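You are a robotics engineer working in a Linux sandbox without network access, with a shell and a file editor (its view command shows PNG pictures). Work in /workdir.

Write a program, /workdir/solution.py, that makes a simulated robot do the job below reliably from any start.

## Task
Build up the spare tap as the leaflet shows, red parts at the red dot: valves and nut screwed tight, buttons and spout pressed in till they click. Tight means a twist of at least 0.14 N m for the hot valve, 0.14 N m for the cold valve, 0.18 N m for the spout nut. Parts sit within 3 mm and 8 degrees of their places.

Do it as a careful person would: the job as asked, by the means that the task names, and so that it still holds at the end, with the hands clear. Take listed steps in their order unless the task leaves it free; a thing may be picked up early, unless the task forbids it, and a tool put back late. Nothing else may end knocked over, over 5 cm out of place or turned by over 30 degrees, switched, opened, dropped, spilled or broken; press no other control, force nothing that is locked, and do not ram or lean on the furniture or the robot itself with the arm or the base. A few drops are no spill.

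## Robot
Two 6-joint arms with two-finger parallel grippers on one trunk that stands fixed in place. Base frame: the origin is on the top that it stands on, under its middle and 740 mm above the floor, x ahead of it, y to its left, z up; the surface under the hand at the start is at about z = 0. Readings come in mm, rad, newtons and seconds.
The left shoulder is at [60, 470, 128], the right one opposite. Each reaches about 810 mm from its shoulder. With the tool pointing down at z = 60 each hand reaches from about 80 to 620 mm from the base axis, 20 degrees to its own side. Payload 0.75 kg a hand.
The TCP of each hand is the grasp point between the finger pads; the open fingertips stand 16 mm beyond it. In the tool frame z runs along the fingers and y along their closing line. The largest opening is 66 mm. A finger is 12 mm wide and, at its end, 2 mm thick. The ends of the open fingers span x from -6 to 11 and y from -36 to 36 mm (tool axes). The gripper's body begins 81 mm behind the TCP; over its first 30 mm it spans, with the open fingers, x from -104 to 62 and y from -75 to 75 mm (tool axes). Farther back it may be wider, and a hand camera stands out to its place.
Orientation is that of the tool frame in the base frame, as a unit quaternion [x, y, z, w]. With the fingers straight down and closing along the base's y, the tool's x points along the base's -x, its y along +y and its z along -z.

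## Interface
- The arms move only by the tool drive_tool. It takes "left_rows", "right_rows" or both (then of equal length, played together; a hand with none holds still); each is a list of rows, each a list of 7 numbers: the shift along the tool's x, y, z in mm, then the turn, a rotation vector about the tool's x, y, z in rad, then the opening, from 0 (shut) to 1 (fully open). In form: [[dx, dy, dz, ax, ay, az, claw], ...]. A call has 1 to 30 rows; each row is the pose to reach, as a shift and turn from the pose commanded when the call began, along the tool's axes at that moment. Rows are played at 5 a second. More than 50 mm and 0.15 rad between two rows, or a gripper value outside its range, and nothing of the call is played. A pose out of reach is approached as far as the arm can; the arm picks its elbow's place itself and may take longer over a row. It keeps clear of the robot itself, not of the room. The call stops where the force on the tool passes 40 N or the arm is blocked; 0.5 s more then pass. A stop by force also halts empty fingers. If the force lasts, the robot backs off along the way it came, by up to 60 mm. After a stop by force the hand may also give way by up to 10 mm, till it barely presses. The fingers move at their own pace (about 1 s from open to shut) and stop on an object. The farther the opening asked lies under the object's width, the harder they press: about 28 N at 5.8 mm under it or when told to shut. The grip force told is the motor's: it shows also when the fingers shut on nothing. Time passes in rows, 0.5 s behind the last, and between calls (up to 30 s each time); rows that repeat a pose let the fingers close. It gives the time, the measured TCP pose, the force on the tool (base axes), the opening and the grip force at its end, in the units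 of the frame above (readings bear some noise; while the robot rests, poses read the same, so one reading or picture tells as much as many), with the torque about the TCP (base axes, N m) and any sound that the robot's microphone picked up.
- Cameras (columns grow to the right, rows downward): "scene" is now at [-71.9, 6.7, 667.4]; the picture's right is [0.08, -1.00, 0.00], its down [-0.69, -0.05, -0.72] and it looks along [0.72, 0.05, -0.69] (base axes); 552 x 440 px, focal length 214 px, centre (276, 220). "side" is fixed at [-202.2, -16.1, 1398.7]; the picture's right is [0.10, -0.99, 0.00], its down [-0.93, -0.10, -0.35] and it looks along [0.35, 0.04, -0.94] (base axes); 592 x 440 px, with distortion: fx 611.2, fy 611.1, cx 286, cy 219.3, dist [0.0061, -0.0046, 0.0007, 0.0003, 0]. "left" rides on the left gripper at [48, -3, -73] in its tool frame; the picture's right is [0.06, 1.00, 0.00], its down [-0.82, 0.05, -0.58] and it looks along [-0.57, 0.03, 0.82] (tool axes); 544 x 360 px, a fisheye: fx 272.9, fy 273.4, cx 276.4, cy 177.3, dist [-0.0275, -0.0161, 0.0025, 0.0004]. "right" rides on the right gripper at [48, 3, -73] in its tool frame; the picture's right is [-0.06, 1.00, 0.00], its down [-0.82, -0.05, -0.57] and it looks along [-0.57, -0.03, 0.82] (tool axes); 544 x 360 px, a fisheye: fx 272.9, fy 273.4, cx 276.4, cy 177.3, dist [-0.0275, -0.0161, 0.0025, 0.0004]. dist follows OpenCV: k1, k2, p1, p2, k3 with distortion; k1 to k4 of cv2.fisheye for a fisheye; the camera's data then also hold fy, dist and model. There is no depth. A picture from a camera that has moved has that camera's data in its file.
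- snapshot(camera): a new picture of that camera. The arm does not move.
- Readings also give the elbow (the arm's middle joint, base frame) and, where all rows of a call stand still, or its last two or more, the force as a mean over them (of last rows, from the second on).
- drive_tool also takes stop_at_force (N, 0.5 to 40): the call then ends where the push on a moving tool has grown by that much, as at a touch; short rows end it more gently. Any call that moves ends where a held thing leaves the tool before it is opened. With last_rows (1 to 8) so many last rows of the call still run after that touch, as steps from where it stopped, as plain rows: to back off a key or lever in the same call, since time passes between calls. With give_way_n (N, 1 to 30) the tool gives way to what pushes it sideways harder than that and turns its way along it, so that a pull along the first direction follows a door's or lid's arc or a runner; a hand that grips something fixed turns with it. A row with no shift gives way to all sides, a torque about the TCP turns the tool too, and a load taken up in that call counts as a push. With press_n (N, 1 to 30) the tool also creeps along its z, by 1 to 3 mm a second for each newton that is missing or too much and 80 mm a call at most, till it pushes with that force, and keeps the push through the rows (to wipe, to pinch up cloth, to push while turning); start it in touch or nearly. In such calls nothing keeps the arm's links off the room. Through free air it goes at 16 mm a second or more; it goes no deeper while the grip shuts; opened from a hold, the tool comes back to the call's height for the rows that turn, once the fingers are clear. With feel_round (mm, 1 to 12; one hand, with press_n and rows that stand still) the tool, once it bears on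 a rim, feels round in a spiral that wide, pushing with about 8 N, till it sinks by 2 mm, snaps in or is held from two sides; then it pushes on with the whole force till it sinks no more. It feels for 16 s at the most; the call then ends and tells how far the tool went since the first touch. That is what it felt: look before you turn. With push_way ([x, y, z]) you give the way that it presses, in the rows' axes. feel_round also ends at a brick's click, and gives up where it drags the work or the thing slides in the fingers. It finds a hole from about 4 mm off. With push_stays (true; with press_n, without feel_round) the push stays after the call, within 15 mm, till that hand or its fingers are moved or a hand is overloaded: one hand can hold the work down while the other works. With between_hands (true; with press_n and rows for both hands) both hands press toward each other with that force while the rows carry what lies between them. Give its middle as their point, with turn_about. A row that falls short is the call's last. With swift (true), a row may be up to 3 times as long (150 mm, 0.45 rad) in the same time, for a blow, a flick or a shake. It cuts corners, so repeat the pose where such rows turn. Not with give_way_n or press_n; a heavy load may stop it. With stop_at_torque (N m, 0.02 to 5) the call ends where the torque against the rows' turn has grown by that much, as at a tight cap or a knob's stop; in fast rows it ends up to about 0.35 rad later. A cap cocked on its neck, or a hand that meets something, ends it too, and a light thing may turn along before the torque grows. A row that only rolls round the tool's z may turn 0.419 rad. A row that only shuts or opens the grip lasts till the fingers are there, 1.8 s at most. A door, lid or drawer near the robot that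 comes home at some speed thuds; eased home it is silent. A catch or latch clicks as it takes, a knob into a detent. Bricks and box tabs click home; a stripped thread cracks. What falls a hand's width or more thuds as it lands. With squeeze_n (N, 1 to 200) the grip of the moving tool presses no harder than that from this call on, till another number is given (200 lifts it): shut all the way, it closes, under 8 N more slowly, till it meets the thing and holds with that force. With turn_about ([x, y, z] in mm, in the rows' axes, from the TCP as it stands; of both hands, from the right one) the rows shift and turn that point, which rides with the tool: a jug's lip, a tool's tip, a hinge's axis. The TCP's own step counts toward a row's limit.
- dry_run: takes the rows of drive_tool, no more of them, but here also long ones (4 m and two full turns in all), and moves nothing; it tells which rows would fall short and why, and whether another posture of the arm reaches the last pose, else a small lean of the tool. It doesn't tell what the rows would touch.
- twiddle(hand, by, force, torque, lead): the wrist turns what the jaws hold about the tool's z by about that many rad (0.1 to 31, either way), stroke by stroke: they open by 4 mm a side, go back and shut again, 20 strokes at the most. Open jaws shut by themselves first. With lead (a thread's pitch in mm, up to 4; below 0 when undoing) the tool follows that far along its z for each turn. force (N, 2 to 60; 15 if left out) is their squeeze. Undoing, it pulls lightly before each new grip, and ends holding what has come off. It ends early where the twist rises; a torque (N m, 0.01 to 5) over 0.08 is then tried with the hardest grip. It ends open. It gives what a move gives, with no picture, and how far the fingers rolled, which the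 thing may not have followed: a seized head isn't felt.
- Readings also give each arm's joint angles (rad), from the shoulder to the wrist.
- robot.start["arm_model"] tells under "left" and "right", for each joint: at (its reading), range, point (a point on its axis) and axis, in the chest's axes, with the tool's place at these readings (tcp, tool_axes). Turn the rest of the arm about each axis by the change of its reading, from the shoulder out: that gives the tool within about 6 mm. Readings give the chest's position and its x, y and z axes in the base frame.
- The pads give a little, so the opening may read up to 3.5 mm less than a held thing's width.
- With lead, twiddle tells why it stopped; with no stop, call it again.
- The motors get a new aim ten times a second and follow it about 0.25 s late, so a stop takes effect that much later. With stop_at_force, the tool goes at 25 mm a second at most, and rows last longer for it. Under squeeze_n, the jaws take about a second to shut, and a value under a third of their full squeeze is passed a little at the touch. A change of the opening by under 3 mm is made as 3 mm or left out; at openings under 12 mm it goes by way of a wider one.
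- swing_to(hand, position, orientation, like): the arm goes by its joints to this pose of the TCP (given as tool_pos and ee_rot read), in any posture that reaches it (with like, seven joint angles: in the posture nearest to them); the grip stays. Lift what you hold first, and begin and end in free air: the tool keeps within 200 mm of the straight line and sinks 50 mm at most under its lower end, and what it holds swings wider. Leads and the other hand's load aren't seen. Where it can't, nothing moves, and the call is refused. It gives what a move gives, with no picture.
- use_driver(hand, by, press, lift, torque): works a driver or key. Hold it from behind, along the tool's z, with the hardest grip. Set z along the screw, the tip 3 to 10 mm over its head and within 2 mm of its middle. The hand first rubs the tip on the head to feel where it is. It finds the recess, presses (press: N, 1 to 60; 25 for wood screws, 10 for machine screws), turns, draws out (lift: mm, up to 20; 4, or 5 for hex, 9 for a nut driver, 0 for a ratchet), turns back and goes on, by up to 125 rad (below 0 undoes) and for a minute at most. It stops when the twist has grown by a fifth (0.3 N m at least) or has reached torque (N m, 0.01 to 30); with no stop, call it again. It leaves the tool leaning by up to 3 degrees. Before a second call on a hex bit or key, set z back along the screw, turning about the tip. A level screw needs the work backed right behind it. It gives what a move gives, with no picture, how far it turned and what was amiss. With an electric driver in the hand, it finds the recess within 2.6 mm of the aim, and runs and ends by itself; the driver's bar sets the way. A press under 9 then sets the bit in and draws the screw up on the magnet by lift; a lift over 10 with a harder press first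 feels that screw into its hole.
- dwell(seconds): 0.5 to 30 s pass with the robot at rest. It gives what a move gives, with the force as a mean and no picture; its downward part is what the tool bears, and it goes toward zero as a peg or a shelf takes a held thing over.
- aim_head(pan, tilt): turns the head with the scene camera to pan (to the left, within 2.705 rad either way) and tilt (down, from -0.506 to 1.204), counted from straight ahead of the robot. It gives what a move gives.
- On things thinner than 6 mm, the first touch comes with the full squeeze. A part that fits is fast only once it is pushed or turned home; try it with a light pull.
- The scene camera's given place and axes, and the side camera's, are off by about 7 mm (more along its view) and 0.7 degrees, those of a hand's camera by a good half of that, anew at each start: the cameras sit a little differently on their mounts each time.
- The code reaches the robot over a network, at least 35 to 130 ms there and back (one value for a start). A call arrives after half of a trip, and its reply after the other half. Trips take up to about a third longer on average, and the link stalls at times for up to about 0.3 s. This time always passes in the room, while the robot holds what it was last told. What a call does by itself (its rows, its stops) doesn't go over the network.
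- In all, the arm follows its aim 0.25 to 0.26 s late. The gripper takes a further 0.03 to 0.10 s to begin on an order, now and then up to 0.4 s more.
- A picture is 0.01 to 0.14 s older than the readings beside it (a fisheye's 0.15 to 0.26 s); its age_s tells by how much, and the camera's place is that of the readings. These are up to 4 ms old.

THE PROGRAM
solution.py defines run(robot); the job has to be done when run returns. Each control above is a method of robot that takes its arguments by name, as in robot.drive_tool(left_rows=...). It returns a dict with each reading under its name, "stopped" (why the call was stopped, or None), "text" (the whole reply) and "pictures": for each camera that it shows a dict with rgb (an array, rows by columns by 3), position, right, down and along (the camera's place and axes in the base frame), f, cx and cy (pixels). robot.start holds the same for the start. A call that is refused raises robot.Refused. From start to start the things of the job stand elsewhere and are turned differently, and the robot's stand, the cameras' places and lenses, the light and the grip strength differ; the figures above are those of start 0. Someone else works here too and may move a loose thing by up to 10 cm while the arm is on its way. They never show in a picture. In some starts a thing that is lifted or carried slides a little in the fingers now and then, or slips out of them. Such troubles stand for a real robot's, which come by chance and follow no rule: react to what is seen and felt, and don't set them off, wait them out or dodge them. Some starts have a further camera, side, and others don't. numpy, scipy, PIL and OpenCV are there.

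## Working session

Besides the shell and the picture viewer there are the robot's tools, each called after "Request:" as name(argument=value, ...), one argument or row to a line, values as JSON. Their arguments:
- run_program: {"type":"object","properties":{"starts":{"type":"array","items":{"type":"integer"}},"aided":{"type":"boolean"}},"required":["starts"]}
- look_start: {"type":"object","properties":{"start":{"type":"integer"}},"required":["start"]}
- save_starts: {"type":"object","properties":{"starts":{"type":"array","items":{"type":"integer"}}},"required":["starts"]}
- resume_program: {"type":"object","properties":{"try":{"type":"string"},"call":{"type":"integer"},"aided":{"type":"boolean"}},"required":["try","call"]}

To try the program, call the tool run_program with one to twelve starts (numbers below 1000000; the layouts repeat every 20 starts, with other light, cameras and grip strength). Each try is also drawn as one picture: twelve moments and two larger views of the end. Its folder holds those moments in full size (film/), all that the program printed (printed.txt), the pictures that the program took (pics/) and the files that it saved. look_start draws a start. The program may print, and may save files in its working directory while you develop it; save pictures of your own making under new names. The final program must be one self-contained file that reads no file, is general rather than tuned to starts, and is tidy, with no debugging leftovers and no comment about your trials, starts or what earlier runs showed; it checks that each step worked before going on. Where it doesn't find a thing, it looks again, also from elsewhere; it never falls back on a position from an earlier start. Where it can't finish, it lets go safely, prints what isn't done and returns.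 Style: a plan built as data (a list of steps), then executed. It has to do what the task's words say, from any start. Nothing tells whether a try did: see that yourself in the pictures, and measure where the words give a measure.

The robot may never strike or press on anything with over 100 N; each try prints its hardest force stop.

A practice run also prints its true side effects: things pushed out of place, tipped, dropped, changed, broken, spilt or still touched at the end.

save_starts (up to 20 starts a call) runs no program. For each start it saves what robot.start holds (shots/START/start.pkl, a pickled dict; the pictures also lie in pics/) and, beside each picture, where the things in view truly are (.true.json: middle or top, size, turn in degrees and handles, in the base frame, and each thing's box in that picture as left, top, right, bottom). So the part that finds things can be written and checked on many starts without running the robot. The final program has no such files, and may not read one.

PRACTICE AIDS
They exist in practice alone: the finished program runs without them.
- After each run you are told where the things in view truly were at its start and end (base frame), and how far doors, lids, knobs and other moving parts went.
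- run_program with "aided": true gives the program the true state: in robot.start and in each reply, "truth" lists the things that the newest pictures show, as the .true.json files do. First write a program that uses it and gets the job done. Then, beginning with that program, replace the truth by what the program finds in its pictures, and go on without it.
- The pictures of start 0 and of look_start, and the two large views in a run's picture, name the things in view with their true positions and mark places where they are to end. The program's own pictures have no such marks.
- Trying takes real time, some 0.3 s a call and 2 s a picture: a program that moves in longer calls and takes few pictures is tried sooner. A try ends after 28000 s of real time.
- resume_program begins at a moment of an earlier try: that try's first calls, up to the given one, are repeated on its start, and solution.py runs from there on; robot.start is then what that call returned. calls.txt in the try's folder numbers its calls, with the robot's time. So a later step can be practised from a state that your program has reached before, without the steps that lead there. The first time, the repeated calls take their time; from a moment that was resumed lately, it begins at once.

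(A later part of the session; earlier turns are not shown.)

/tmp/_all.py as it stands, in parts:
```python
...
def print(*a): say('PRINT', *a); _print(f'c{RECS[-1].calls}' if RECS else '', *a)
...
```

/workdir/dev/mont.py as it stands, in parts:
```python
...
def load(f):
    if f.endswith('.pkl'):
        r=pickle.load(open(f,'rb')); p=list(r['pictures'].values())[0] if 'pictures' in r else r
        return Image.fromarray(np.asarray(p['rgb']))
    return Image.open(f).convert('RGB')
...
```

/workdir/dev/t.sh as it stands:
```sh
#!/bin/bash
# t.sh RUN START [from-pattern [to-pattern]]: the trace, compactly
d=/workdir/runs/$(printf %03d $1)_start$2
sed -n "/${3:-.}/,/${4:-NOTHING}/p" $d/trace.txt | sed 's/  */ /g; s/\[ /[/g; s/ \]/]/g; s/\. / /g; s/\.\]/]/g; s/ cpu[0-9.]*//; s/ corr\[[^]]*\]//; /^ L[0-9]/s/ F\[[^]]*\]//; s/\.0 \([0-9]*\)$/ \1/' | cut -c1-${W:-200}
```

```bash
cd /workdir && dev/t.sh 50 1 "STEP 6" "PRINT" | cut -c1-170 | head -24; dev/t.sh 50 3 "STEP 7" "STEP 8" | grep -v "trim\|jaws" | cut -c1-150 | tail -32
```

```text
STEP 6 seal onto the middle port
 travel r c275 to[-89.6 37.3 55.4] yaw75 miss[0.2 1.3 10.9] elbow1.17
 L70 r c276 m0.30 | seal m0.29/89 at[-90.3 35.1 10] tilt[0 -0.2] yaw-0 true[-90 35 10.2] -90 0
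 L71 r c278 m0.27 | seal m0.26/111 at[-90.3 35.1 10.1] tilt[-0 -0.3] yaw-0 true[-90 35 10.2] -90 0
 trim False c288 miss[0.3 0.9 0.8]
 jaws 0 -> 23.7 grip 6.6
 L72 r c291 m0.32 | seal m0.15/99 at[-91.9 30.9 26.7] tilt[0.3 0.6] yaw0 hand[1.8 0 14.8] true[-91 33 26.2] -89 19
 travel r c292 to[11.6 1.3 92.7] yaw45 miss[-0.7 2.3 7.4] elbow1.00
 L73 r c293 m0.32 | seal m0.26/73 at[10.2 -3.4 74.6] tilt[14.1 13.8] yaw-31 hand[2.7 0 10.8] true[12 -1 70.2] -120 19
 L74 r c295 m0.29 | seal m0.11/76 at[11 -1.6 71.2] tilt[-0.4 -0.2] yaw-30 hand[2.7 -0 9.7] true[13 1 67.2] -120 17
 peck c296 step[-0.9 1.5 -7.2] -> [9.3 1.9 71.1] F[0 -1 9.6]
 peck c297 step[0.5 -1.2 0.1] -> [6.6 1.2 70] F[1 0.5 1.4]
 peck c298 step[2.1 -0.7 -2.3] -> [10 1.2 71.2] F[-1.6 -0.7 11.4]
 L75 r c299 m0.29 | seal m0.18/78 at[10.2 1.2 71.7] tilt[-0.8 -1.1] yaw-30 hand[2.6 -0.1 9.2] true[13 3 67.2] -120 17
 peck c300 step[-0 -0.8 0.6] -> [9.8 -0.6 71.6] F[-1.8 -0.1 10.5]
 peck c301 step[0.2 0.3 0.4] -> [10.9 0.4 71.8] F[-0.9 -1.1 6.6]
 peck c302 step[-0.4 -0.3 0] -> [10.6 -1.1 71.7] F[-0.7 -1.3 6.9]
 L76 r c303 m0.29 | seal m0.19/78 at[10.5 -0.7 71.8] tilt[-0.7 -0.6] yaw-30 hand[2.6 -0.1 9] true[13 2 67.2] -120 16
 peck c304 step[-0.2 0.3 0] -> [9.8 -0.5 71.8] F[-0.9 -0.7 5.8]
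 peck c305 step[0.2 0.1 -0.1] -> [9.8 -0.9 71.8] F[-1.1 -1.2 6.1]
 peck c306 step[0.3 0.4 0] -> [10.3 0.4 71.9] F[-0.7 -0.6 5.7]
 L77 r c307 m0.29 | seal m0.20/78 at[10.4 0.2 71.9] tilt[-0.4 -0.3] yaw-30 hand[2.5 -0.1 9] true[13 3 67.2] -120 16
 peck c308 step[-0.2 -0.2 -0.1] -> [10.4 -0.4 71.9] F[-0.9 -1 11]
 peck c309 step[-0.1 0.1 0.5] -> [10 -0.5 71.9] F[-0.5 -0.5 7.5]
 travel r c245 to[-89.9 -33.3 50.9] yaw75 miss[1.3 0.3 2.8] elbow1.61
 L71 r c246 m0.15 | nut m0.03/247 at[-90.3 -34.4 0.1] tilt[0.1 -0.1] yaw-0 true[-102 -63 -0.2] -87 0
PRINT spout nut screwed tight: the nut isn't where it was
checkpoint 7_1 after call 246
 travel r c250 to[-85 -34.4 229] yaw-0 miss[-0.9 -0.5 1.3] elbow1.10
 L72 r c251 m0.23 | nut m0.00/0 at[-90.3 -34.4 0.1] tilt[0.1 -0.1] yaw-0 true[-102 -63 -0.2] -87 0
 travel r c252 to[-100.8 -60.4 50.8] yaw75 miss[0.7 0.9 1.6] elbow1.75
 L73 r c253 m0.26 | nut m0.29/244 at[-102.1 -62.8 0] tilt[-0 0] yaw-0 true[-102 -63 -0.2] -87 0
 L74 r c255 m0.28 | nut m0.30/295 at[-102.2 -62.8 0.1] tilt[-0 0] yaw-0 true[-102 -63 -0.2] -87 0
 L75 r c259 m0.25 | nut m0.30/287 at[-103.6 -64.6 27] tilt[-0.1 0.2] yaw-0 hand[1 -0.1 20.6] true[-103 -65 26.8] -87 0
 travel r c260 to[10.3 1.2 100.5] yaw75 miss[-2.3 2.4 4.9] elbow1.11
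 L76 r c261 m0.28 | nut m0.25/288 at[12.3 -2.9 75.6] tilt[-0.5 0.8] yaw-1 hand[1 -0.4 20.2] true[13 -3 73.8] -88 1
 L77 r c263 m0.29 | nut m0.27/290 at[10.1 0.3 69.6] tilt[-0.1 -0.1] yaw-0 hand[1.1 -0.4 20.1] true[10 0 67.8] -87 1
 peck c264 step[-0.1 -0.4 -12.1] -> [9.4 -0.7 59.1] F[0.9 1.3 7]
 L78 r c265 m0.27 | nut m0.28/290 at[9.7 -0.6 59.2] tilt[-0.4 0.1] yaw-0 hand[1.1 -0.5 20.1] true[10 0 56.8] -88 0
 roll 3.000 q2.771 twist -0.00 w35.2 F[-0.5 -2.6 5.9]
 roll -5.600 q-2.824 twist -0.02 w47.2 F[-0.5 -0.4 0.2]
 L79 r c269 m0.27 | nut m0.32/290 at[10.1 -0.1 58.3] tilt[0 -0.1] yaw-172 true[10 0 56.8] 100 0
 roll 5.600 q2.776 twist 0.04 w35.2 F[2 6.1 0.3]
 roll -5.600 q-2.821 twist 0.03 w47.2 F[0.3 -0.7 -0.2]
 L80 r c279 m0.27 | nut m0.31/291 at[10 -0.1 56.7] tilt[0 -0.1] yaw-133 true[9 0 54.8] 140 0
 roll 5.600 q2.765 twist 0.02 w35.0 F[-2.4 -1.7 0.8]
 roll -5.600 q-2.826 twist -0.01 w47.0 F[0.4 0.1 0.4]
 L81 r c284 m0.27 | nut m0.30/290 at[9.9 -0.1 55.3] tilt[0 -0.1] yaw-93 true[9 0 53.8] -176 0
 [289 drive_tool] stopped in row 24 (right hand): the torque grew by the amount asked; the commanded pose is now the measured one
 roll 5.600 q2.754 twist -0.04 w35.3 F[0.7 1.1 -0.5]
 roll -1.500 q1.246 twist -0.02 w47.3 F[1.4 3 0.3]
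 L82 r c292 m0.25 | nut m0.27/292 at[9.5 0.1 54.1] tilt[0 0] yaw-53 true[10 0 52.8] -133 0
 roll 0.054 q1.257 twist 0.35 w34.8 F[5.5 9.3 0.5]
 L83 r c307 m0.25 | nut m0.28/236 at[9.8 0.2 53.8] tilt[-0.5 -0.5] yaw-53 true[10 0 52.8] -133 0
checkpoint 8 after call 307
STEP 8 shroud over the cold valve
```

```bash
cd /workdir && dev/t.sh 50 11 "STEP 7" "STEP 8" | grep -v "trim\|jaws" | cut -c1-150 | tail -32; grep -l "nut m" runs/*/trace.txt | while read f; do echo $f $(grep "nut m" $f | tail -1 | sed 's/.*| nut//'); done; grep -l "valve m" runs/*/trace.txt | while read f; do echo $f $(grep "valve m" $f | tail -1 | sed 's/.*| valve//'); done
```

```text
 L79 l c298 m0.25 | nut m0.29/282 at[10.3 -0.5 56.4] tilt[-0.1 -0.1] yaw-116 true[9 0 55.8] 156 0
 roll 5.600 q-2.802 twist 0.02 w34.8 F[1.3 -1.3 1.8]
 roll -5.600 q2.798 twist -0.02 w46.7 F[-1.1 2.6 -1.1]
 L80 l c313 m0.26 | nut m0.28/286 at[10.1 -0.2 54.8] tilt[0 -0.1] yaw-77 true[10 0 53.8] -162 0
 roll 5.600 q-2.795 twist 0.05 w35.4 F[-2.8 2.6 -0.3]
 roll -5.600 q2.799 twist -0.00 w47.3 F[2.3 -1.8 1.2]
 L81 l c320 m0.26 | nut m0.28/276 at[10.2 -0.2 53.5] tilt[-0 -0] yaw-37 true[10 0 52.8] -121 0
 L82 l c322 m0.26 | nut m0.29/294 at[10.2 -0.2 53.5] tilt[-0.1 -0] yaw-37 true[10 0 52.8] -121 0
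 roll 5.600 q-2.804 twist 0.02 w35.1 F[1.6 -2.6 0.3]
 roll -5.600 q2.788 twist -0.03 w47.3 F[1.2 -0.5 -0.6]
 L83 l c337 m0.26 | nut m0.28/280 at[10.2 -0 52.2] tilt[-0 -0.1] yaw2 true[10 1 51.8] -80 0
 L84 l c339 m0.26 | nut m0.28/281 at[10.3 -0.1 52.3] tilt[-0 -0] yaw2 true[10 1 51.8] -80 0
 [342 drive_tool] stopped in row 4 (left hand): the torque grew by the amount asked; the commanded pose is now the measured one
 roll 5.600 q2.250 twist -0.01 w35.4 F[-0.3 -0.3 6.3]
 roll -0.500 q2.753 twist 0.01 w47.3 F[2.5 -2.6 -0.8]
 L85 l c345 m0.26 | nut m0.30/301 at[10.2 0.2 52.1] tilt[-0 -0.1] yaw-28 true[10 1 50.8] -101 0
 roll 0.048 q2.745 twist 0.30 w35.1 F[1.3 -3.5 0.5]
 roll 0.011 q2.733 twist 0.26 w35.1 F[1.5 -3.1 -0.3]
 roll 0.017 q2.698 twist 0.14 w35.1 F[1.2 -2.8 0.7]
 roll 0.033 q2.670 twist 0.17 w35.1 F[2.5 -3.8 0.3]
 roll 0.029 q2.648 twist 0.21 w35.1 F[2.4 -3.3 0.2]
 roll 0.023 q2.622 twist 0.24 w34.8 F[1.8 -2.6 -0.7]
 roll 0.020 q2.602 twist 0.27 w34.8 F[1.7 -3.4 0.6]
 roll 0.015 q2.585 twist 0.17 w34.8 F[1.7 -2.6 0.5]
 roll 0.029 q2.556 twist 0.17 w34.8 F[1.1 -1.3 -0.1]
 roll 0.029 q2.539 twist 0.24 w34.5 F[-0.2 -2.1 0.1]
 roll 0.020 q2.521 twist 0.27 w34.5 F[2 -2.2 0.2]
 roll 0.015 q2.506 twist 0.30 w34.5 F[0.9 -2.4 0.5]
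 roll 0.011 q2.505 twist 0.35 w34.5 F[1.2 -3.5 -0.1]
 L86 l c364 m0.26 | nut m0.26/258 at[10.1 -0.1 53.5] tilt[-0.1 -0.4] yaw-28 true[10 1 50.8] -105 0
checkpoint 8 after call 364
STEP 8 shroud over the cold valve
runs/044_start0/trace.txt m0.29/226 at[10.3 -0.7 53.6] tilt[-0.2 0.1] yaw-48 true[10. -1. 50.8] -142.0 0
runs/050_start11/trace.txt m0.26/258 at[10.1 -0.1 53.5] tilt[-0.1 -0.4] yaw-28 true[10. 1. 50.8] -105.0 0
runs/050_start3/trace.txt m0.28/236 at[ 9.8 0.2 53.8] tilt[-0.5 -0.5] yaw-53 true[10. 0. 52.8] -133.0 0
runs/041_start0/trace.txt m0.20/140 at[10.3 75. 55.4] tilt[ 0.1 -0.1] yaw161 true[10. 75. 53.4] 132.0 0
runs/042_start0/trace.txt m0.24/147 at[ 10.2 -74.6 53.4] tilt[-0. -0.1] yaw-104 true[ 10. -74. 52.4] 166.0 0
runs/043_start0/trace.txt m0.10/88 at[ 10.1 -75.1 48.5] tilt[ 1.8 -0.2] yaw18 true[ 10. -75. 47.4] -72.0 0
runs/050_start1/trace.txt m0.18/95 at[ 9.7 -74.8 48.7] tilt[-0. -0.2] yaw-36 true[ 9. -75. 47.4] -66.0 0
runs/050_start11/trace.txt m0.12/99 at[ 10.6 -74.7 48.8] tilt[ 1.4 -0.3] yaw8 true[ 9. -75. 47.4] -76.0 0
runs/050_start3/trace.txt m0.10/88 at[ 10.4 -74. 48. ] tilt[1. 0.5] yaw12 true[ 10. -75. 47.4] -76.0 0
```

```bash
cd /workdir && cat > dev/cl.py <<'EOF'
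import pickle,sys,glob
log=pickle.load(open(glob.glob(f'/workdir/runs/{int(sys.argv[1]):03d}_start{sys.argv[2]}/log.pkl')[0],'rb')); off=int(sys.argv[4]) if len(sys.argv)>4 else 0
for rng in sys.argv[3].split(','):
  a,b=int(rng.split('-')[0]),int(rng.split('-')[-1])
  for i in range(a-1-off,b-off):
    n,kw,r=log[i]
    for s in ('left','right'):
        if s+'_rows' in kw: print(i+1+off,s[0],len(kw[s+'_rows']),'az%.3f'%kw[s+'_rows'][-1][5],r[s+'_tool_pos'],'q',r[s+'_joint angles'][6],'w',r[s+'_grip_width'],r[s+'_gripper_force'],'F',r[s+'_ft_force'],'T',r[s+'_ft_torque'],r.get('heard') or '',(r['stopped'] or '')[:18])
EOF
python3 dev/cl.py 50 3 287-291,302-306; echo; python3 dev/cl.py 50 11 340-344,347-353; dev/t.sh 50 1 "STEP 4" "STEP 6" | grep "roll\|stopped\|STEP" | cut -c1-70;
```

```text
287 r 2 az0.015 [277.3, -29.1, 101.2] q -2.829 w 47.0 0.1 F [0.1, 1.3, 1.2] T [-0.09, 0.04, -0.01]  
288 r 3 az0.000 [278.5, -28.9, 100.9] q -2.82 w 35.2 11.5 F [0.3, 0.2, 2.9] T [-0.09, 0.02, -0.02]  
289 r 24 az5.600 [278.4, -28.7, 99.7] q 2.754 w 35.3 11.6 F [0.7, 1.1, -0.5] T [0.01, -0.09, -0.04]  stopped in row 24 
290 r 3 az0.000 [278.1, -28.4, 99.8] q 2.747 w 47.3 0.0 F [1.1, 2.0, -0.5] T [-0.04, 0.04, 0.0]  
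291 r 5 az-1.500 [278.7, -28.0, 100.3] q 1.246 w 47.3 0.0 F [1.4, 3.0, 0.3] T [0.03, 0.0, -0.02]  
302 r 2 az-0.005 [278.6, -30.8, 98.4] q 1.244 w 47.3 0.1 F [2.5, 2.6, 0.4] T [0.08, -0.07, 0.04]  
303 r 3 az0.000 [278.7, -28.9, 98.3] q 1.244 w 34.8 33.1 F [4.0, 10.2, -0.8] T [-0.14, -0.02, 0.0]  
304 r 2 az0.054 [278.6, -28.9, 98.3] q 1.255 w 34.8 32.5 F [5.5, 9.3, 0.5] T [-0.06, -0.05, 0.35]  
305 r 3 az-0.050 [278.1, -30.0, 98.9] q 1.253 w 43.8 0.0 F [0.6, -0.7, -1.3] T [-0.07, 0.04, -0.02]  
306 r 4 az0.002 [278.2, -30.2, 132.0] q 1.251 w 43.8 0.0 F [0.7, 0.6, -0.8] T [0.05, -0.03, 0.01]  

340 l 3 az-0.003 [375.1, 30.6, 99.6] q 2.78 w 47.3 0.1 F [1.3, -2.0, 1.5] T [0.08, 0.02, -0.02]  
341 l 3 az0.000 [375.2, 31.1, 98.0] q 2.779 w 35.4 14.3 F [0.7, -0.7, 0.7] T [-0.03, 0.01, -0.03]  
342 l 24 az5.600 [375.9, 31.5, 98.0] q 2.248 w 35.4 15.1 F [-0.3, -0.3, 6.3] T [-0.01, 0.05, -0.01]  stopped in row 4 (
343 l 3 az-0.001 [374.7, 32.8, 94.9] q 2.257 w 47.3 0.1 F [3.5, -5.6, 0.5] T [0.05, -0.01, 0.01]  
344 l 3 az-0.500 [374.6, 33.2, 94.9] q 2.752 w 47.3 0.1 F [2.5, -2.6, -0.8] T [-0.09, -0.03, 0.01]  
347 l 3 az-0.006 [375.4, 31.8, 98.7] q 2.756 w 47.3 0.1 F [2.9, -3.3, -0.7] T [0.06, 0.05, 0.02]  
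348 l 3 az0.000 [375.3, 31.7, 98.8] q 2.756 w 35.1 30.3 F [0.9, -3.8, 0.0] T [0.04, 0.04, 0.04]  
349 l 2 az0.048 [375.3, 31.7, 98.8] q 2.745 w 35.1 30.0 F [1.3, -3.5, 0.5] T [0.08, 0.02, 0.3]  
350 l 2 az0.011 [375.4, 31.7, 98.8] q 2.733 w 35.1 30.0 F [1.5, -3.1, -0.3] T [0.05, 0.06, 0.26]  
351 l 2 az0.017 [375.5, 31.6, 98.8] q 2.697 w 35.1 30.0 F [1.2, -2.8, 0.7] T [0.06, 0.1, 0.15]  
352 l 2 az0.033 [375.6, 31.5, 98.7] q 2.67 w 35.1 29.6 F [2.5, -3.8, 0.3] T [0.09, 0.09, 0.18]  
353 l 2 az0.029 [375.5, 31.7, 98.8] q 2.649 w 35.1 29.9 F [2.4, -3.3, 0.2] T [0.09, 0.1, 0.22]  
STEP 4 hot valve screwed tight
 roll 2.700 q-2.755 twist 0.08 w19.3 F[-3.8 5.7 2.6]
 roll -5.600 q2.839 twist -0.02 w31.5 F[0.5 -0.7 -0.6]
 roll 5.600 q-2.749 twist 0.04 w19.5 F[-0.3 0 -0.2]
 roll -5.600 q2.849 twist 0.02 w31.5 F[0.6 -0.2 -0.1]
 roll 5.700 q-2.842 twist 0.05 w19.7 F[0.9 -2 0.3]
 roll -5.600 q2.755 twist 0.01 w31.7 F[1.9 -1.6 -0.4]
 roll 5.600 q-2.838 twist -0.00 w19.3 F[0.7 -1.7 -0.2]
 roll -5.600 q2.762 twist 0.00 w31.5 F[0.7 -0.9 0.8]
 [138 drive_tool] stopped in row 24 (left hand): the torque grew by th
 roll 5.600 q-2.593 twist -0.21 w19.5 F[-0.8 1.8 0.3]
 roll -1.500 q-1.066 twist -0.01 w36.3 F[-0.8 0.9 -1.2]
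 roll 0.151 q-1.229 twist -0.11 w23.7 F[-0.2 1.6 -0.5]
 roll 0.151 q-1.339 twist 0.26 w23.3 F[-1 1 1.7]
STEP 5 cold valve screwed tight
 roll 2.900 q2.797 twist 0.02 w19.3 F[3.5 4 1.1]
 roll -5.600 q-2.807 twist -0.04 w31.5 F[-0.3 0 -0.6]
 roll 5.600 q2.780 twist 0.04 w19.3 F[1.5 -0.3 5.7]
 roll -5.600 q-2.820 twist -0.01 w31.5 F[1.5 0.2 0.6]
 roll 5.600 q2.779 twist -0.02 w19.5 F[1.8 3.1 0.3]
 roll -5.600 q-2.823 twist -0.01 w31.5 F[-1.2 -1.2 -0.5]
 roll 5.600 q2.760 twist -0.02 w19.7 F[0 -1.2 0.2]
 roll -5.600 q-2.843 twist -0.02 w31.7 F[-0.6 -0.9 -0.6]
 roll 5.600 q2.747 twist 0.05 w19.3 F[0.6 0 -0.1]
 roll -0.800 q1.942 twist 0.01 w31.5 F[-0.9 -1 -1]
 [232 drive_tool] stopped in row 5 (right hand): the torque grew by th
 roll 0.900 q2.547 twist -0.11 w19.7 F[2 0.3 4.6]
 roll -1.500 q1.043 twist -0.02 w35.7 F[1.6 3.1 -0.6]
 roll 0.152 q1.191 twist -0.04 w25.4 F[-2.4 -4.7 0]
 roll 0.156 q1.336 twist 0.11 w23.3 F[-3 -4 0.1]
 roll -4.100 q-2.778 twist 0.01 w35.3 F[1.7 4.1 0.7]
 [261 drive_tool] stopped in row 3 (right hand): the torque grew by th
 roll 5.600 q-2.469 twist -0.19 w19.3 F[-0.3 -0.4 4.2]
 roll -0.300 q-2.788 twist 0.00 w36.3 F[0.4 0.3 -0.7]
 roll 0.146 q-2.690 twist 0.18 w23.3 F[-1 1 0.6]
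 roll 0.053 q-2.640 twist 0.25 w23.3 F[1 1.1 -0.3]
STEP 6 seal onto the middle port
```

```bash
cd /workdir && python3 - <<'EOF'
import pickle,numpy as np
for run,idx in (('050_start3',(70,77,78,79,80,81,82,83,100)),('050_start11',(72,77,78,79,83,86,100))):
  for i in idx:
    r=pickle.load(open(f'runs/{run}/L{i:03d}.pkl','rb'))
    print(run,i,[(t['name'][6:],(np.array(t['centre'])-r['origin']).tolist(),t['yaw'],t['tilt'],t['foot_top_z'],[k for k in t if k not in('name','centre','size','yaw','tilt','foot_top_z')]) for t in r['truth'] if 'seal' in t['name'] or 'nut' in t['name']])
EOF
dev/t.sh 44 0 | grep "roll\|stopped\|nut m" | sed 's/.*| nut//' | cut -c1-120 | tail -32
```

```text
050_start3 70 [('seal', [10.0, 0.0, 65.0], -105.0, 4, [86.0, 92.0], []), ('nut', [-90.0, -35.0, 9.0], -90.0, 0, [24.0, 42.0], [])]
050_start3 77 [('seal', [10.0, 0.0, 65.0], -105.0, 4, [86.0, 92.0], []), ('nut', [10.0, 0.0, 77.0], -87.0, 1, [92.0, 110.0], [])]
050_start3 78 [('seal', [10.0, 0.0, 65.0], -105.0, 4, [86.0, 92.0], []), ('nut', [10.0, 0.0, 66.0], -88.0, 0, [81.0, 99.0], [])]
050_start3 79 [('seal', [10.0, 0.0, 65.0], -105.0, 4, [86.0, 92.0], []), ('nut', [10.0, 0.0, 66.0], 100.0, 0, [81.0, 99.0], [])]
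050_start3 80 [('seal', [10.0, 0.0, 65.0], -105.0, 4, [86.0, 92.0], []), ('nut', [9.0, 0.0, 64.0], 140.0, 0, [79.0, 97.0], [])]
050_start3 81 [('seal', [10.0, 0.0, 65.0], -105.0, 4, [86.0, 92.0], []), ('nut', [9.0, 0.0, 63.0], -176.0, 0, [78.0, 96.0], [])]
050_start3 82 [('seal', [12.0, -2.0, 65.0], -86.0, 1, [87.0, 91.0], []), ('nut', [10.0, 0.0, 62.0], -133.0, 0, [77.0, 95.0], [])]
050_start3 83 [('seal', [12.0, -2.0, 65.0], -86.0, 1, [87.0, 91.0], []), ('nut', [10.0, 0.0, 62.0], -133.0, 0, [77.0, 95.0], [])]
050_start3 100 [('seal', [12.0, -2.0, 65.0], -86.0, 1, [87.0, 91.0], []), ('nut', [10.0, 0.0, 62.0], -133.0, 0, [77.0, 95.0], [])]
050_start11 72 [('seal', [10.0, -1.0, 64.0], -104.0, 1, [86.0, 90.0], []), ('nut', [-90.0, -36.0, 35.0], -90.0, 0, [50.0, 68.0], [])]
050_start11 77 [('seal', [10.0, -1.0, 64.0], -104.0, 1, [86.0, 90.0], []), ('nut', [10.0, 0.0, 66.0], 114.0, 0, [81.0, 99.0], [])]
050_start11 78 [('seal', [10.0, 0.0, 64.0], -104.0, 1, [86.0, 90.0], []), ('nut', [9.0, 0.0, 65.0], 156.0, 0, [80.0, 98.0], [])]
050_start11 79 [('seal', [10.0, 0.0, 64.0], -104.0, 1, [86.0, 90.0], []), ('nut', [9.0, 0.0, 65.0], 156.0, 0, [80.0, 98.0], [])]
050_start11 83 [('seal', [10.0, 0.0, 64.0], -105.0, 0, [86.0, 90.0], []), ('nut', [10.0, 1.0, 61.0], -80.0, 0, [76.0, 94.0], [])]
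050_start11 86 [('seal', [10.0, 0.0, 64.0], -105.0, 0, [86.0, 89.0], []), ('nut', [10.0, 1.0, 60.0], -105.0, 0, [75.0, 93.0], [])]
050_start11 100 [('seal', [10.0, 0.0, 64.0], -105.0, 0, [86.0, 89.0], []), ('nut', [10.0, 1.0, 60.0], -105.0, 0, [75.0, 93.0], [])]
 roll 0.900 q-1.897 twist 0.06 w35.4 F[1.3 2.7 2.4]
 roll -0.900 q-2.792 twist 0.01 w47.3 F[-0.8 -1.2 0.3]
 m0.30/281 at[9.7 -0.4 56.4] tilt[-0.1 -0.1] yaw-160 true[9 0 54.8] 114 0
 roll 5.600 q2.794 twist 0.06 w35.0 F[0.6 0.5 0.3]
 roll -5.600 q-2.807 twist 0.04 w46.9 F[1.1 2.2 0.7]
 m0.30/280 at[9.8 -0.4 54.9] tilt[-0 -0.2] yaw-120 true[10 0 53.8] 154 0
 roll 5.600 q2.786 twist 0.08 w35.4 F[-1.5 -2.4 -0.2]
 roll -5.600 q-2.812 twist 0.01 w47.3 F[-0.4 -1.8 -0.2]
 m0.30/283 at[9.7 -0.4 53.5] tilt[-0.1 -0.2] yaw-81 true[10 0 51.8] -166 0
 roll 5.600 q2.780 twist 0.04 w35.0 F[0.5 -0.3 1.1]
 roll -5.600 q-2.814 twist -0.00 w46.9 F[-0.6 -0.4 -0.7]
 m0.29/285 at[9.7 -0.4 52.5] tilt[-0.1 -0.1] yaw-42 true[9 -1 50.8] -115 0
 [323 drive_tool] stopped in row 3 (right hand): the torque grew by the amount asked; the commanded pose is now the meas
 roll 5.600 q-2.721 twist -0.03 w35.4 F[-1.1 -1 4]
 roll -0.100 q-2.823 twist -0.01 w47.3 F[-0.1 -1.5 -1.5]
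 m0.29/283 at[9.6 -0.4 52.8] tilt[-0 -0.2] yaw-48 true[9 -1 50.8] -105 0
 roll 0.048 q-2.787 twist 0.05 w35.0 F[0.8 1.2 -3.9]
 roll 0.046 q-2.741 twist 0.03 w35.0 F[0.4 1 -4.3]
 roll 0.049 q-2.694 twist 0.02 w35.0 F[0.7 0.5 -3.3]
 roll 0.049 q-2.644 twist 0.03 w35.0 F[-0.3 -0.5 -4.3]
 roll 0.049 q-2.594 twist 0.02 w35.0 F[0.4 1.1 -5]
 roll 0.049 q-2.548 twist 0.03 w35.0 F[0.2 1.3 -4.9]
 roll 0.048 q-2.496 twist 0.01 w35.0 F[0.9 0.7 -4.5]
 roll 0.051 q-2.445 twist 0.03 w35.0 F[-0.9 -1 -5.3]
 roll 0.048 q-2.403 twist 0.03 w35.0 F[1.5 2.8 -3.2]
 roll 0.047 q-2.354 twist 0.04 w35.0 F[1.5 1.2 -3.4]
 roll 0.046 q-2.305 twist 0.09 w35.0 F[0.4 1.4 -1.6]
 roll 0.040 q-2.268 twist 0.07 w35.0 F[0 1.4 -5.8]
 roll 0.042 q-2.222 twist 0.04 w35.0 F[1.3 1.3 -4]
 roll 0.047 q-2.186 twist 0.10 w35.0 F[0.6 1.6 -0.7]
 roll 0.038 q-2.179 twist 0.38 w35.0 F[-0.2 -0.3 -1]
 m0.29/226 at[10.3 -0.7 53.6] tilt[-0.2 0.1] yaw-48 true[10 -1 50.8] -142 0
```

```bash
cd /workdir && wc -l src/*.py && cat src/d_arm.py
```

```text
  274 src/a_geometry.py
  174 src/b_picture.py
  101 src/c_kit.py
  323 src/d_arm.py
  157 src/e_bench.py
   73 src/f_room.py
   86 src/g_finding.py
  416 src/h_skills.py
   59 src/y_plan.py
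 1663 total


# ---------------------------------------------------------------------------
# The arms
# ---------------------------------------------------------------------------

DOWN = np.diag([-1.0, 1.0, -1.0])
FULL_OPENING = 66.0
JOINTS = [0, 1, 3, 4, 5, 6]
LEAST_ELBOW = 0.45  # rad; a straighter arm is hard to steer
SAG = 1e-6 * np.array([0, 39, 28, 45, 64, 0])  # rad that a joint sags for each mm of the tool's lever
FRICTION_LAG = 0.0027  # rad that a sliding joint without a load trails its aim
STIFFNESS = np.array([100, 250, 220, 40, 40, 8.5])  # N m / rad


class Setback(Exception):
    """A step didn't go as it should."""


class Lost(Setback):
    """A part isn't where it was thought to be."""


class Linkage:
    """An arm's kinematics in the base frame."""

    def __init__(self, model, chest):
        self.rest = np.array(model["at"])[JOINTS]
        self.limits = np.array(model["range"])[JOINTS]
        self.axes = unit(np.array(model["axis"])[JOINTS])
        self.points = np.array(model["point"])[JOINTS] + chest
        tool_axes = Rotation.from_matrix(np.array(model["tool_axes"]).T).as_matrix()
        self.tool = pose(np.array(model["tcp"]) + chest, tool_axes)
        self.waist_way, self.roll_way = np.sign(self.axes[0] @ Z), np.sign(self.axes[5] @ tool_axes[:, 2])

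    def forward(self, joints):
        """The tool's pose, and its step for each joint's turn."""
        link, axes, points = np.eye(4), [], []
        for axis, point, angle in zip(self.axes, self.points, joints - self.rest):
            axes.append(link[:3, :3] @ axis)
            points.append(apply(link, point))
            link = link @ nudge(np.r_[0, 0, 0, axis * angle], point)
        tool = link @ self.tool
        return tool, np.hstack([np.cross(axes, tool[:3, 3] - np.array(points)), axes]).T

    def solve(self, goal, joints):
        """The joint angles near the given ones that put the tool at a pose; None if there are none."""
        for _ in range(30):
            tool, rates = self.forward(joints)
            miss = step_to(tool, goal)
            if abs(miss[:3]).max() < 0.01 and abs(miss[3:]).max() < 1e-4:
                return joints
            change = np.linalg.lstsq(rates, miss, rcond=None)[0]
            joints = joints + change / max(1, abs(change).max() / 0.3)
        return None

    def allows(self, joints, margin=0.05):
        return joints is not None and ((joints > self.limits[:, 0] + margin) & (joints < self.limits[:, 1] - margin)).all()


class Calibration:
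    """A Kalman filter for where the hands truly are in the board's frame.

    Its state is a correction to the base's pose and, for each arm, the offsets of its joints,
    the sag of three of them, and a remainder that holds only near the present posture.
    """

    REMAINDER = spread([1.0, 1.0, 0.6], 0.12)

    def __init__(self, base, doubt):
        self.base, self.arms = base, []
        self.state = np.zeros(36)
        self.doubt = np.zeros((36, 36))
        self.doubt[:6, :6] = doubt
        for first in (6, 21):
            self.doubt[first:first + 9, first:first + 9] = np.diag(np.radians([1.3] * 6 + [0.4] * 3) ** 2)
            self.doubt[first + 9:first + 15, first + 9:first + 15] = self.REMAINDER

    def stand(self, state=None):
        """The base's pose in the board's frame."""
        return nudge((self.state if state is None else state)[:6], np.zeros(3)) @ self.base

    def bend(self, arm, joints, state):
        own = state[arm.slots]
        load = arm.linkage.forward(joints)[1][2] / 400
        return own[:6] + np.r_[0, own[6] * load[1], own[7] * load[2], 0, own[8] * load[4], 0]

    def tool(self, arm, joints, state=None):
        state = self.state if state is None else state
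        bent = arm.linkage.forward(joints + self.bend(arm, joints, state))[0]
        return self.stand(state) @ stepped(bent, state[arm.slots][9:])

    def joints_for(self, arm, goal, joints):
        goal = stepped(inverse(self.stand()) @ goal, -self.state[arm.slots][9:])
        bent = arm.linkage.solve(goal, joints + self.bend(arm, joints, self.state))
        return None if bent is None else bent - self.bend(arm, bent, self.state)

    def camera_rates(self, arm):
        """The camera's step for a change in each part of the state."""
        eye = self.tool(arm, arm.joints) @ arm.mount
        rates = np.zeros((6, len(self.state)))
        for slot in [*range(6), *arm.slots]:
            state = self.state + 1e-4 * (np.arange(len(self.state)) == slot)
            rates[:, slot] = step_to(eye, self.tool(arm, arm.joints, state) @ arm.mount) / 1e-4
        return rates

    def travel(self, arm, distance):
        keep, slots = np.exp(-distance / 200), arm.slots[9:]
        self.state[slots] *= keep
        self.doubt[slots] *= keep
        self.doubt[:, slots] *= keep
        self.doubt[np.ix_(slots, slots)] += (1 - keep ** 2) * self.REMAINDER + spread(0.1, 0.04)

    def learn(self, rates, step, remaining):
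        """Takes in a picture, which moved the camera by step and left it with the covariance remaining."""
        before = rates @ self.doubt @ rates.T
        gain = self.doubt @ rates.T @ np.linalg.inv(before)
        self.state = self.state + gain @ step
        self.doubt = self.doubt - gain @ (before - remaining) @ gain.T


class Arm:
    """An arm's readings and moves. Its poses are the true ones, in the board's frame."""

    def __init__(self, robot, side, calibration):
        self.robot, self.side, self.calibration = robot, side, calibration
        self.leftward, first = (1, 6) if side == "left" else (-1, 21)
        self.slots = first + np.arange(15)
        calibration.arms.append(self)
        self.linkage = Linkage(robot.start["arm_model"][side], np.array(robot.start["chest position"]))
        self.joints = None
        self.read(robot.start)
        self.aim = self.joints
        self.droop = np.zeros(6)
        self.adrift = True
        self.sounds = []
        self.opening = self.width
        self.mount = self.find_mount(Picture(robot.start["pictures"][side]))

    def find_mount(self, picture):
        """The camera's pose on the hand, from where it sees the open fingers."""
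        told = picture.eye = inverse(self.linkage.forward(self.joints)[0]) @ picture.eye
        doubt, rows = spread(4.5, 0.3), finger_edges(self.width)
        tips = rows[rows[:, 0, 2] > -25]
        picture.eye = stepped(told, -search(picture, tips, told[:3, 3], spread(4.5, 0.01)))
        plain = 0.5 * picture.smooth @ COLOUR_AXES.T / np.float32(np.percentile(picture.smooth, 70))
        for widths in ((4, 2.5), (2.5, 1.5), (1, 0.8)):
            edges = Edges(picture, rows[picture.inside(picture.pixels(rows[:, 0]))], 10, plain)
            step, _ = settle(edges, -edges.rates(picture.eye[:3, 3]), np.linalg.inv(doubt), step_to(picture.eye, told), widths)
            picture.eye = stepped(picture.eye, step)
        return picture.eye

    def read(self, reply):
        told = pose(reply[f"{self.side}_tool_pos"], Rotation.from_quat(reply[f"{self.side}_ee_rot"]).as_matrix())
        rough = np.array(reply[f"{self.side}_joint angles"])[JOINTS]
        joints = self.linkage.solve(told, rough)
        joints = rough if joints is None else joints
        if self.joints is not None:
            self.calibration.travel(self, abs(joints - self.joints) @ [400, 300, 300, 150, 150, 60])
        self.joints = joints
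        self.width = reply[f"{self.side}_grip_width"]
        self.force = np.array(reply[f"{self.side}_ft_force"])
        self.torque = np.array(reply[f"{self.side}_ft_torque"])
        return reply

    def tool(self):
        return self.calibration.tool(self, self.joints)

    def posture(self, goal):
        """The joint angles for a pose, with the wrist bent as at the start; None if it is out of easy reach."""
        joints = self.linkage.rest.copy()
        shoulder = apply(self.calibration.stand(), self.linkage.points[1])
        ahead = self.calibration.tool(self, joints)[:3, 3] - shoulder
        joints[0] += self.linkage.waist_way * wrap(heading(goal[:3, 3] - shoulder) - heading(ahead))
        across = (inverse(self.calibration.tool(self, joints)) @ goal)[:3, 1]
        joints[5] += self.linkage.roll_way * (heading(across) - np.pi / 2)
        joints = self.calibration.joints_for(self, goal, joints)
        if joints is not None:
            joints[5] = wrap(joints[5])
        return joints if self.linkage.allows(joints) and joints[2] > LEAST_ELBOW else None

    def path(self, goals, pace=35, joints=None):
        """Joint angles along straight lines through the goals, pace mm apart; None if the arm can't follow."""
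        joints = self.joints if joints is None else joints
        start, found = self.calibration.tool(self, joints), []
        for goal in goals:
            step = step_to(start, goal)
            count = int(np.ceil(max(np.linalg.norm(step[:3]) / pace, np.linalg.norm(step[3:]) / 0.12, 1)))
            for share in np.arange(1, count + 1) / count:
                joints = self.calibration.joints_for(self, stepped(start, share * step), joints)
                if not self.linkage.allows(joints, 0.01):
                    return None
                found.append(joints)
            start = goal
        return found

    def sweep(self, start, end, shift=45, turn=0.14):
        """Joint angles that run evenly from one posture to another, in steps that fit into rows."""
        rates = self.linkage.forward((start + end) / 2)[1] @ (end - start)
        count = int(np.ceil(max(np.linalg.norm(rates[:3]) / shift, np.linalg.norm(rates[3:]) / turn, 1)))
        return list(np.linspace(start, end, count + 1)[1:])

    def send(self, rows, aim, **options):
        rows = [[*map(float, row), min(self.opening / FULL_OPENING, 1.0)] for row in rows]
        reply = self.read(self.robot.drive_tool(**{f"{self.side}_rows": rows}, **options))
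        self.aim = aim
        for arm in self.calibration.arms if reply["stopped"] else ():
            arm.aim, arm.adrift = arm.joints, True
        self.sounds += [reply["heard"]] if reply.get("heard") else []
        return reply

    def play(self, aims, **options):
        """Sends the joints' aims as rows."""
        aims = [aim for start, end in zip([self.aim, *aims], aims) for aim in self.sweep(start, end)]
        for first in range(0, len(aims), 30):
            back = inverse(self.linkage.forward(self.aim)[0])
            moves = [back @ self.linkage.forward(aim)[0] for aim in aims[first:first + 30]]
            rows = [np.r_[move[:3, 3], rotvec(move)] for move in moves]
            stopped = self.send(rows, aims[first:first + 30][-1], **options)["stopped"]
            if stopped:
                raise Setback(f"the {self.side} arm stopped: {stopped}")

    def anchor(self):
        """At the start and after a stop the robot's aim isn't known exactly; a swing to the present pose sets it anew."""
        tool = self.linkage.forward(self.joints)[0]
        self.aim, self.adrift, self.droop = self.joints, False, np.zeros(6)
        self.read(self.robot.swing_to(
            hand=self.side, position=tool[:3, 3].tolist(), like=np.insert(self.joints, 2, 0).tolist(),
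            orientation=Rotation.from_matrix(tool[:3, :3]).as_quat().tolist()))

    def aim_for(self, joints, way=0):
        """The aim that drags the joints to these angles against their friction, each in its way; 0 lets it rest."""
        sag = SAG * self.linkage.forward(joints)[1][2]
        return joints + self.droop + sag + way * (FRICTION_LAG + abs(sag) / 2)

    def follow(self, path, ease=(0.3, 0.1, 0, 0)):
        """Follows joint angles in free air, and learns from what is missing at the end."""
        aims, reached = [], self.joints
        for joints in path:
            change = (joints - reached) * (abs(joints - reached) > 0.0007)
            reached = reached + change
            aims.append(self.aim_for(reached, np.sign(change)))
        self.play(aims[:-1] + [aims[-1] - share * change for share in ease])
        if np.linalg.norm(self.force) < 7:
            self.droop = 0.9 * self.droop + 0.25 * (change != 0) * np.clip(reached - self.joints, -0.01, 0.01)

    def move(self, *goals, pace=35):
        path = self.path(goals, pace)
        if path is None:
            raise Setback(f"the {self.side} arm can't reach that far")
        self.follow(path)

    def miss(self, goal, point):
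        """The step that a point of the tool's frame still has to make for the tool to be at the goal."""
        return step_to(self.tool() @ pose(point), goal @ pose(point))

    def rates(self, point):
        """The step that a point of the tool's frame makes for each joint's turn."""
        tool, rates = self.linkage.forward(self.joints)
        rates[:3] += np.cross(rates[3:].T, tool[:3, :3] @ point).T
        return turning(self.calibration.stand()) @ rates

    def peck(self, step, point, rise=14):
        """Lifts the tool and sets it down again with its aim moved by a step. The joints trail alike each time."""
        ways = np.linalg.inv(self.rates(point))
        base = self.aim + ways @ step
        self.play([base + ways[:, 2] * rise * share for share in (0.6, 1, 1, 0.65, 0.35, 0.15, 0, 0)])

    def bear(self, force, point):
        """Moves the aim toward where a point of the tool's frame bears just this force, given in the base's axes."""
        tool, rates = self.linkage.forward(self.joints)
        lever = tool[:3, :3] @ point / 1000
        missing = np.r_[(force - self.force) / 1000, np.cross(lever, force) - self.torque]
        self.play([self.aim - 0.6 * missing @ rates / STIFFNESS] * 2)

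    def roll(self, angle, sink=0.0, rate=0.4, **options):
        """Turns the tool about its z axis and sinks along it. Tells whether something stopped it."""
        count = int(np.ceil(abs(angle) / rate + 1e-6))
        rows = [np.array([0, 0, sink, 0, 0, angle]) * min(row / count, 1) for row in range(1, count + 2)]
        aim = self.linkage.forward(self.aim)[0] @ pose(sink * Z, rot(angle * Z))
        aim = self.linkage.solve(aim, self.aim + self.linkage.roll_way * angle * np.eye(6)[5])
        return self.send(rows, aim, **options)["stopped"]

    def nod(self, miss, point):
        """Makes up a miss by way of a tilt about the point: joints that slide stop better than joints that stick start."""
        rates = self.rates(point)
        tilt = np.r_[0, 0, 0, 0.04 * (rates[3:, 3] + rates[3:, 4])]
        tilted, goal = (self.joints + np.linalg.solve(rates, step) for step in (miss - tilt, miss))
        self.follow([tilted, goal], ease=(1, 0.6, 0.3, 0.1, 0, 0))

    def creep(self, miss, point):
        """Makes up a small sideways miss. The shoulder and the elbow, which stick and jump most, rest."""
        rates = self.rates(point) * [1, 0, 0, 1, 1, 1]
        weighted = rates.T * np.array([1, 1, 0, 25, 25, 25]) ** 2
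        change = np.linalg.solve(weighted @ rates + np.diag([1, 1, 1, 40, 1, 10]) * 25, weighted @ miss)
        self.follow([self.joints + change], ease=(0, 0))

    def trim(self, goal, point, within, leeway):
        """Brings a point of the tool's frame as near to its goal as asked, sideways and in height; later, half as near."""
        for slack in np.linspace(1, 2, 12):
            miss = self.miss(goal, point)
            level = abs(miss[2]) < slack * leeway and np.linalg.norm(miss[3:]) < 0.025
            if level and np.hypot(*miss[:2]) < slack * within:
                return
            (self.creep if level and np.hypot(*miss[:2]) < 2 else self.nod)(miss, point)
        raise Setback(f"something is in the {self.side} hand's way")

    def jaws(self, opening, **options):
        self.opening = float(np.clip(opening, 0, FULL_OPENING))
        self.send(np.zeros((3, 6)), self.aim, **options)

    def release(self, opening):
        """Takes the strain off the joints and opens the fingers."""
        self.opening = min(opening, FULL_OPENING)
        self.play([self.aim_for(self.joints)] * 3)

    def rolled(self):
        """The wrist's turn about the tool's z from the middle of its range."""
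        return self.linkage.roll_way * self.joints[5]

    def twist(self):
        """The torque with which the wrist turns on, in N m."""
        return -self.torque @ self.linkage.forward(self.joints)[0][:3, 2]
```

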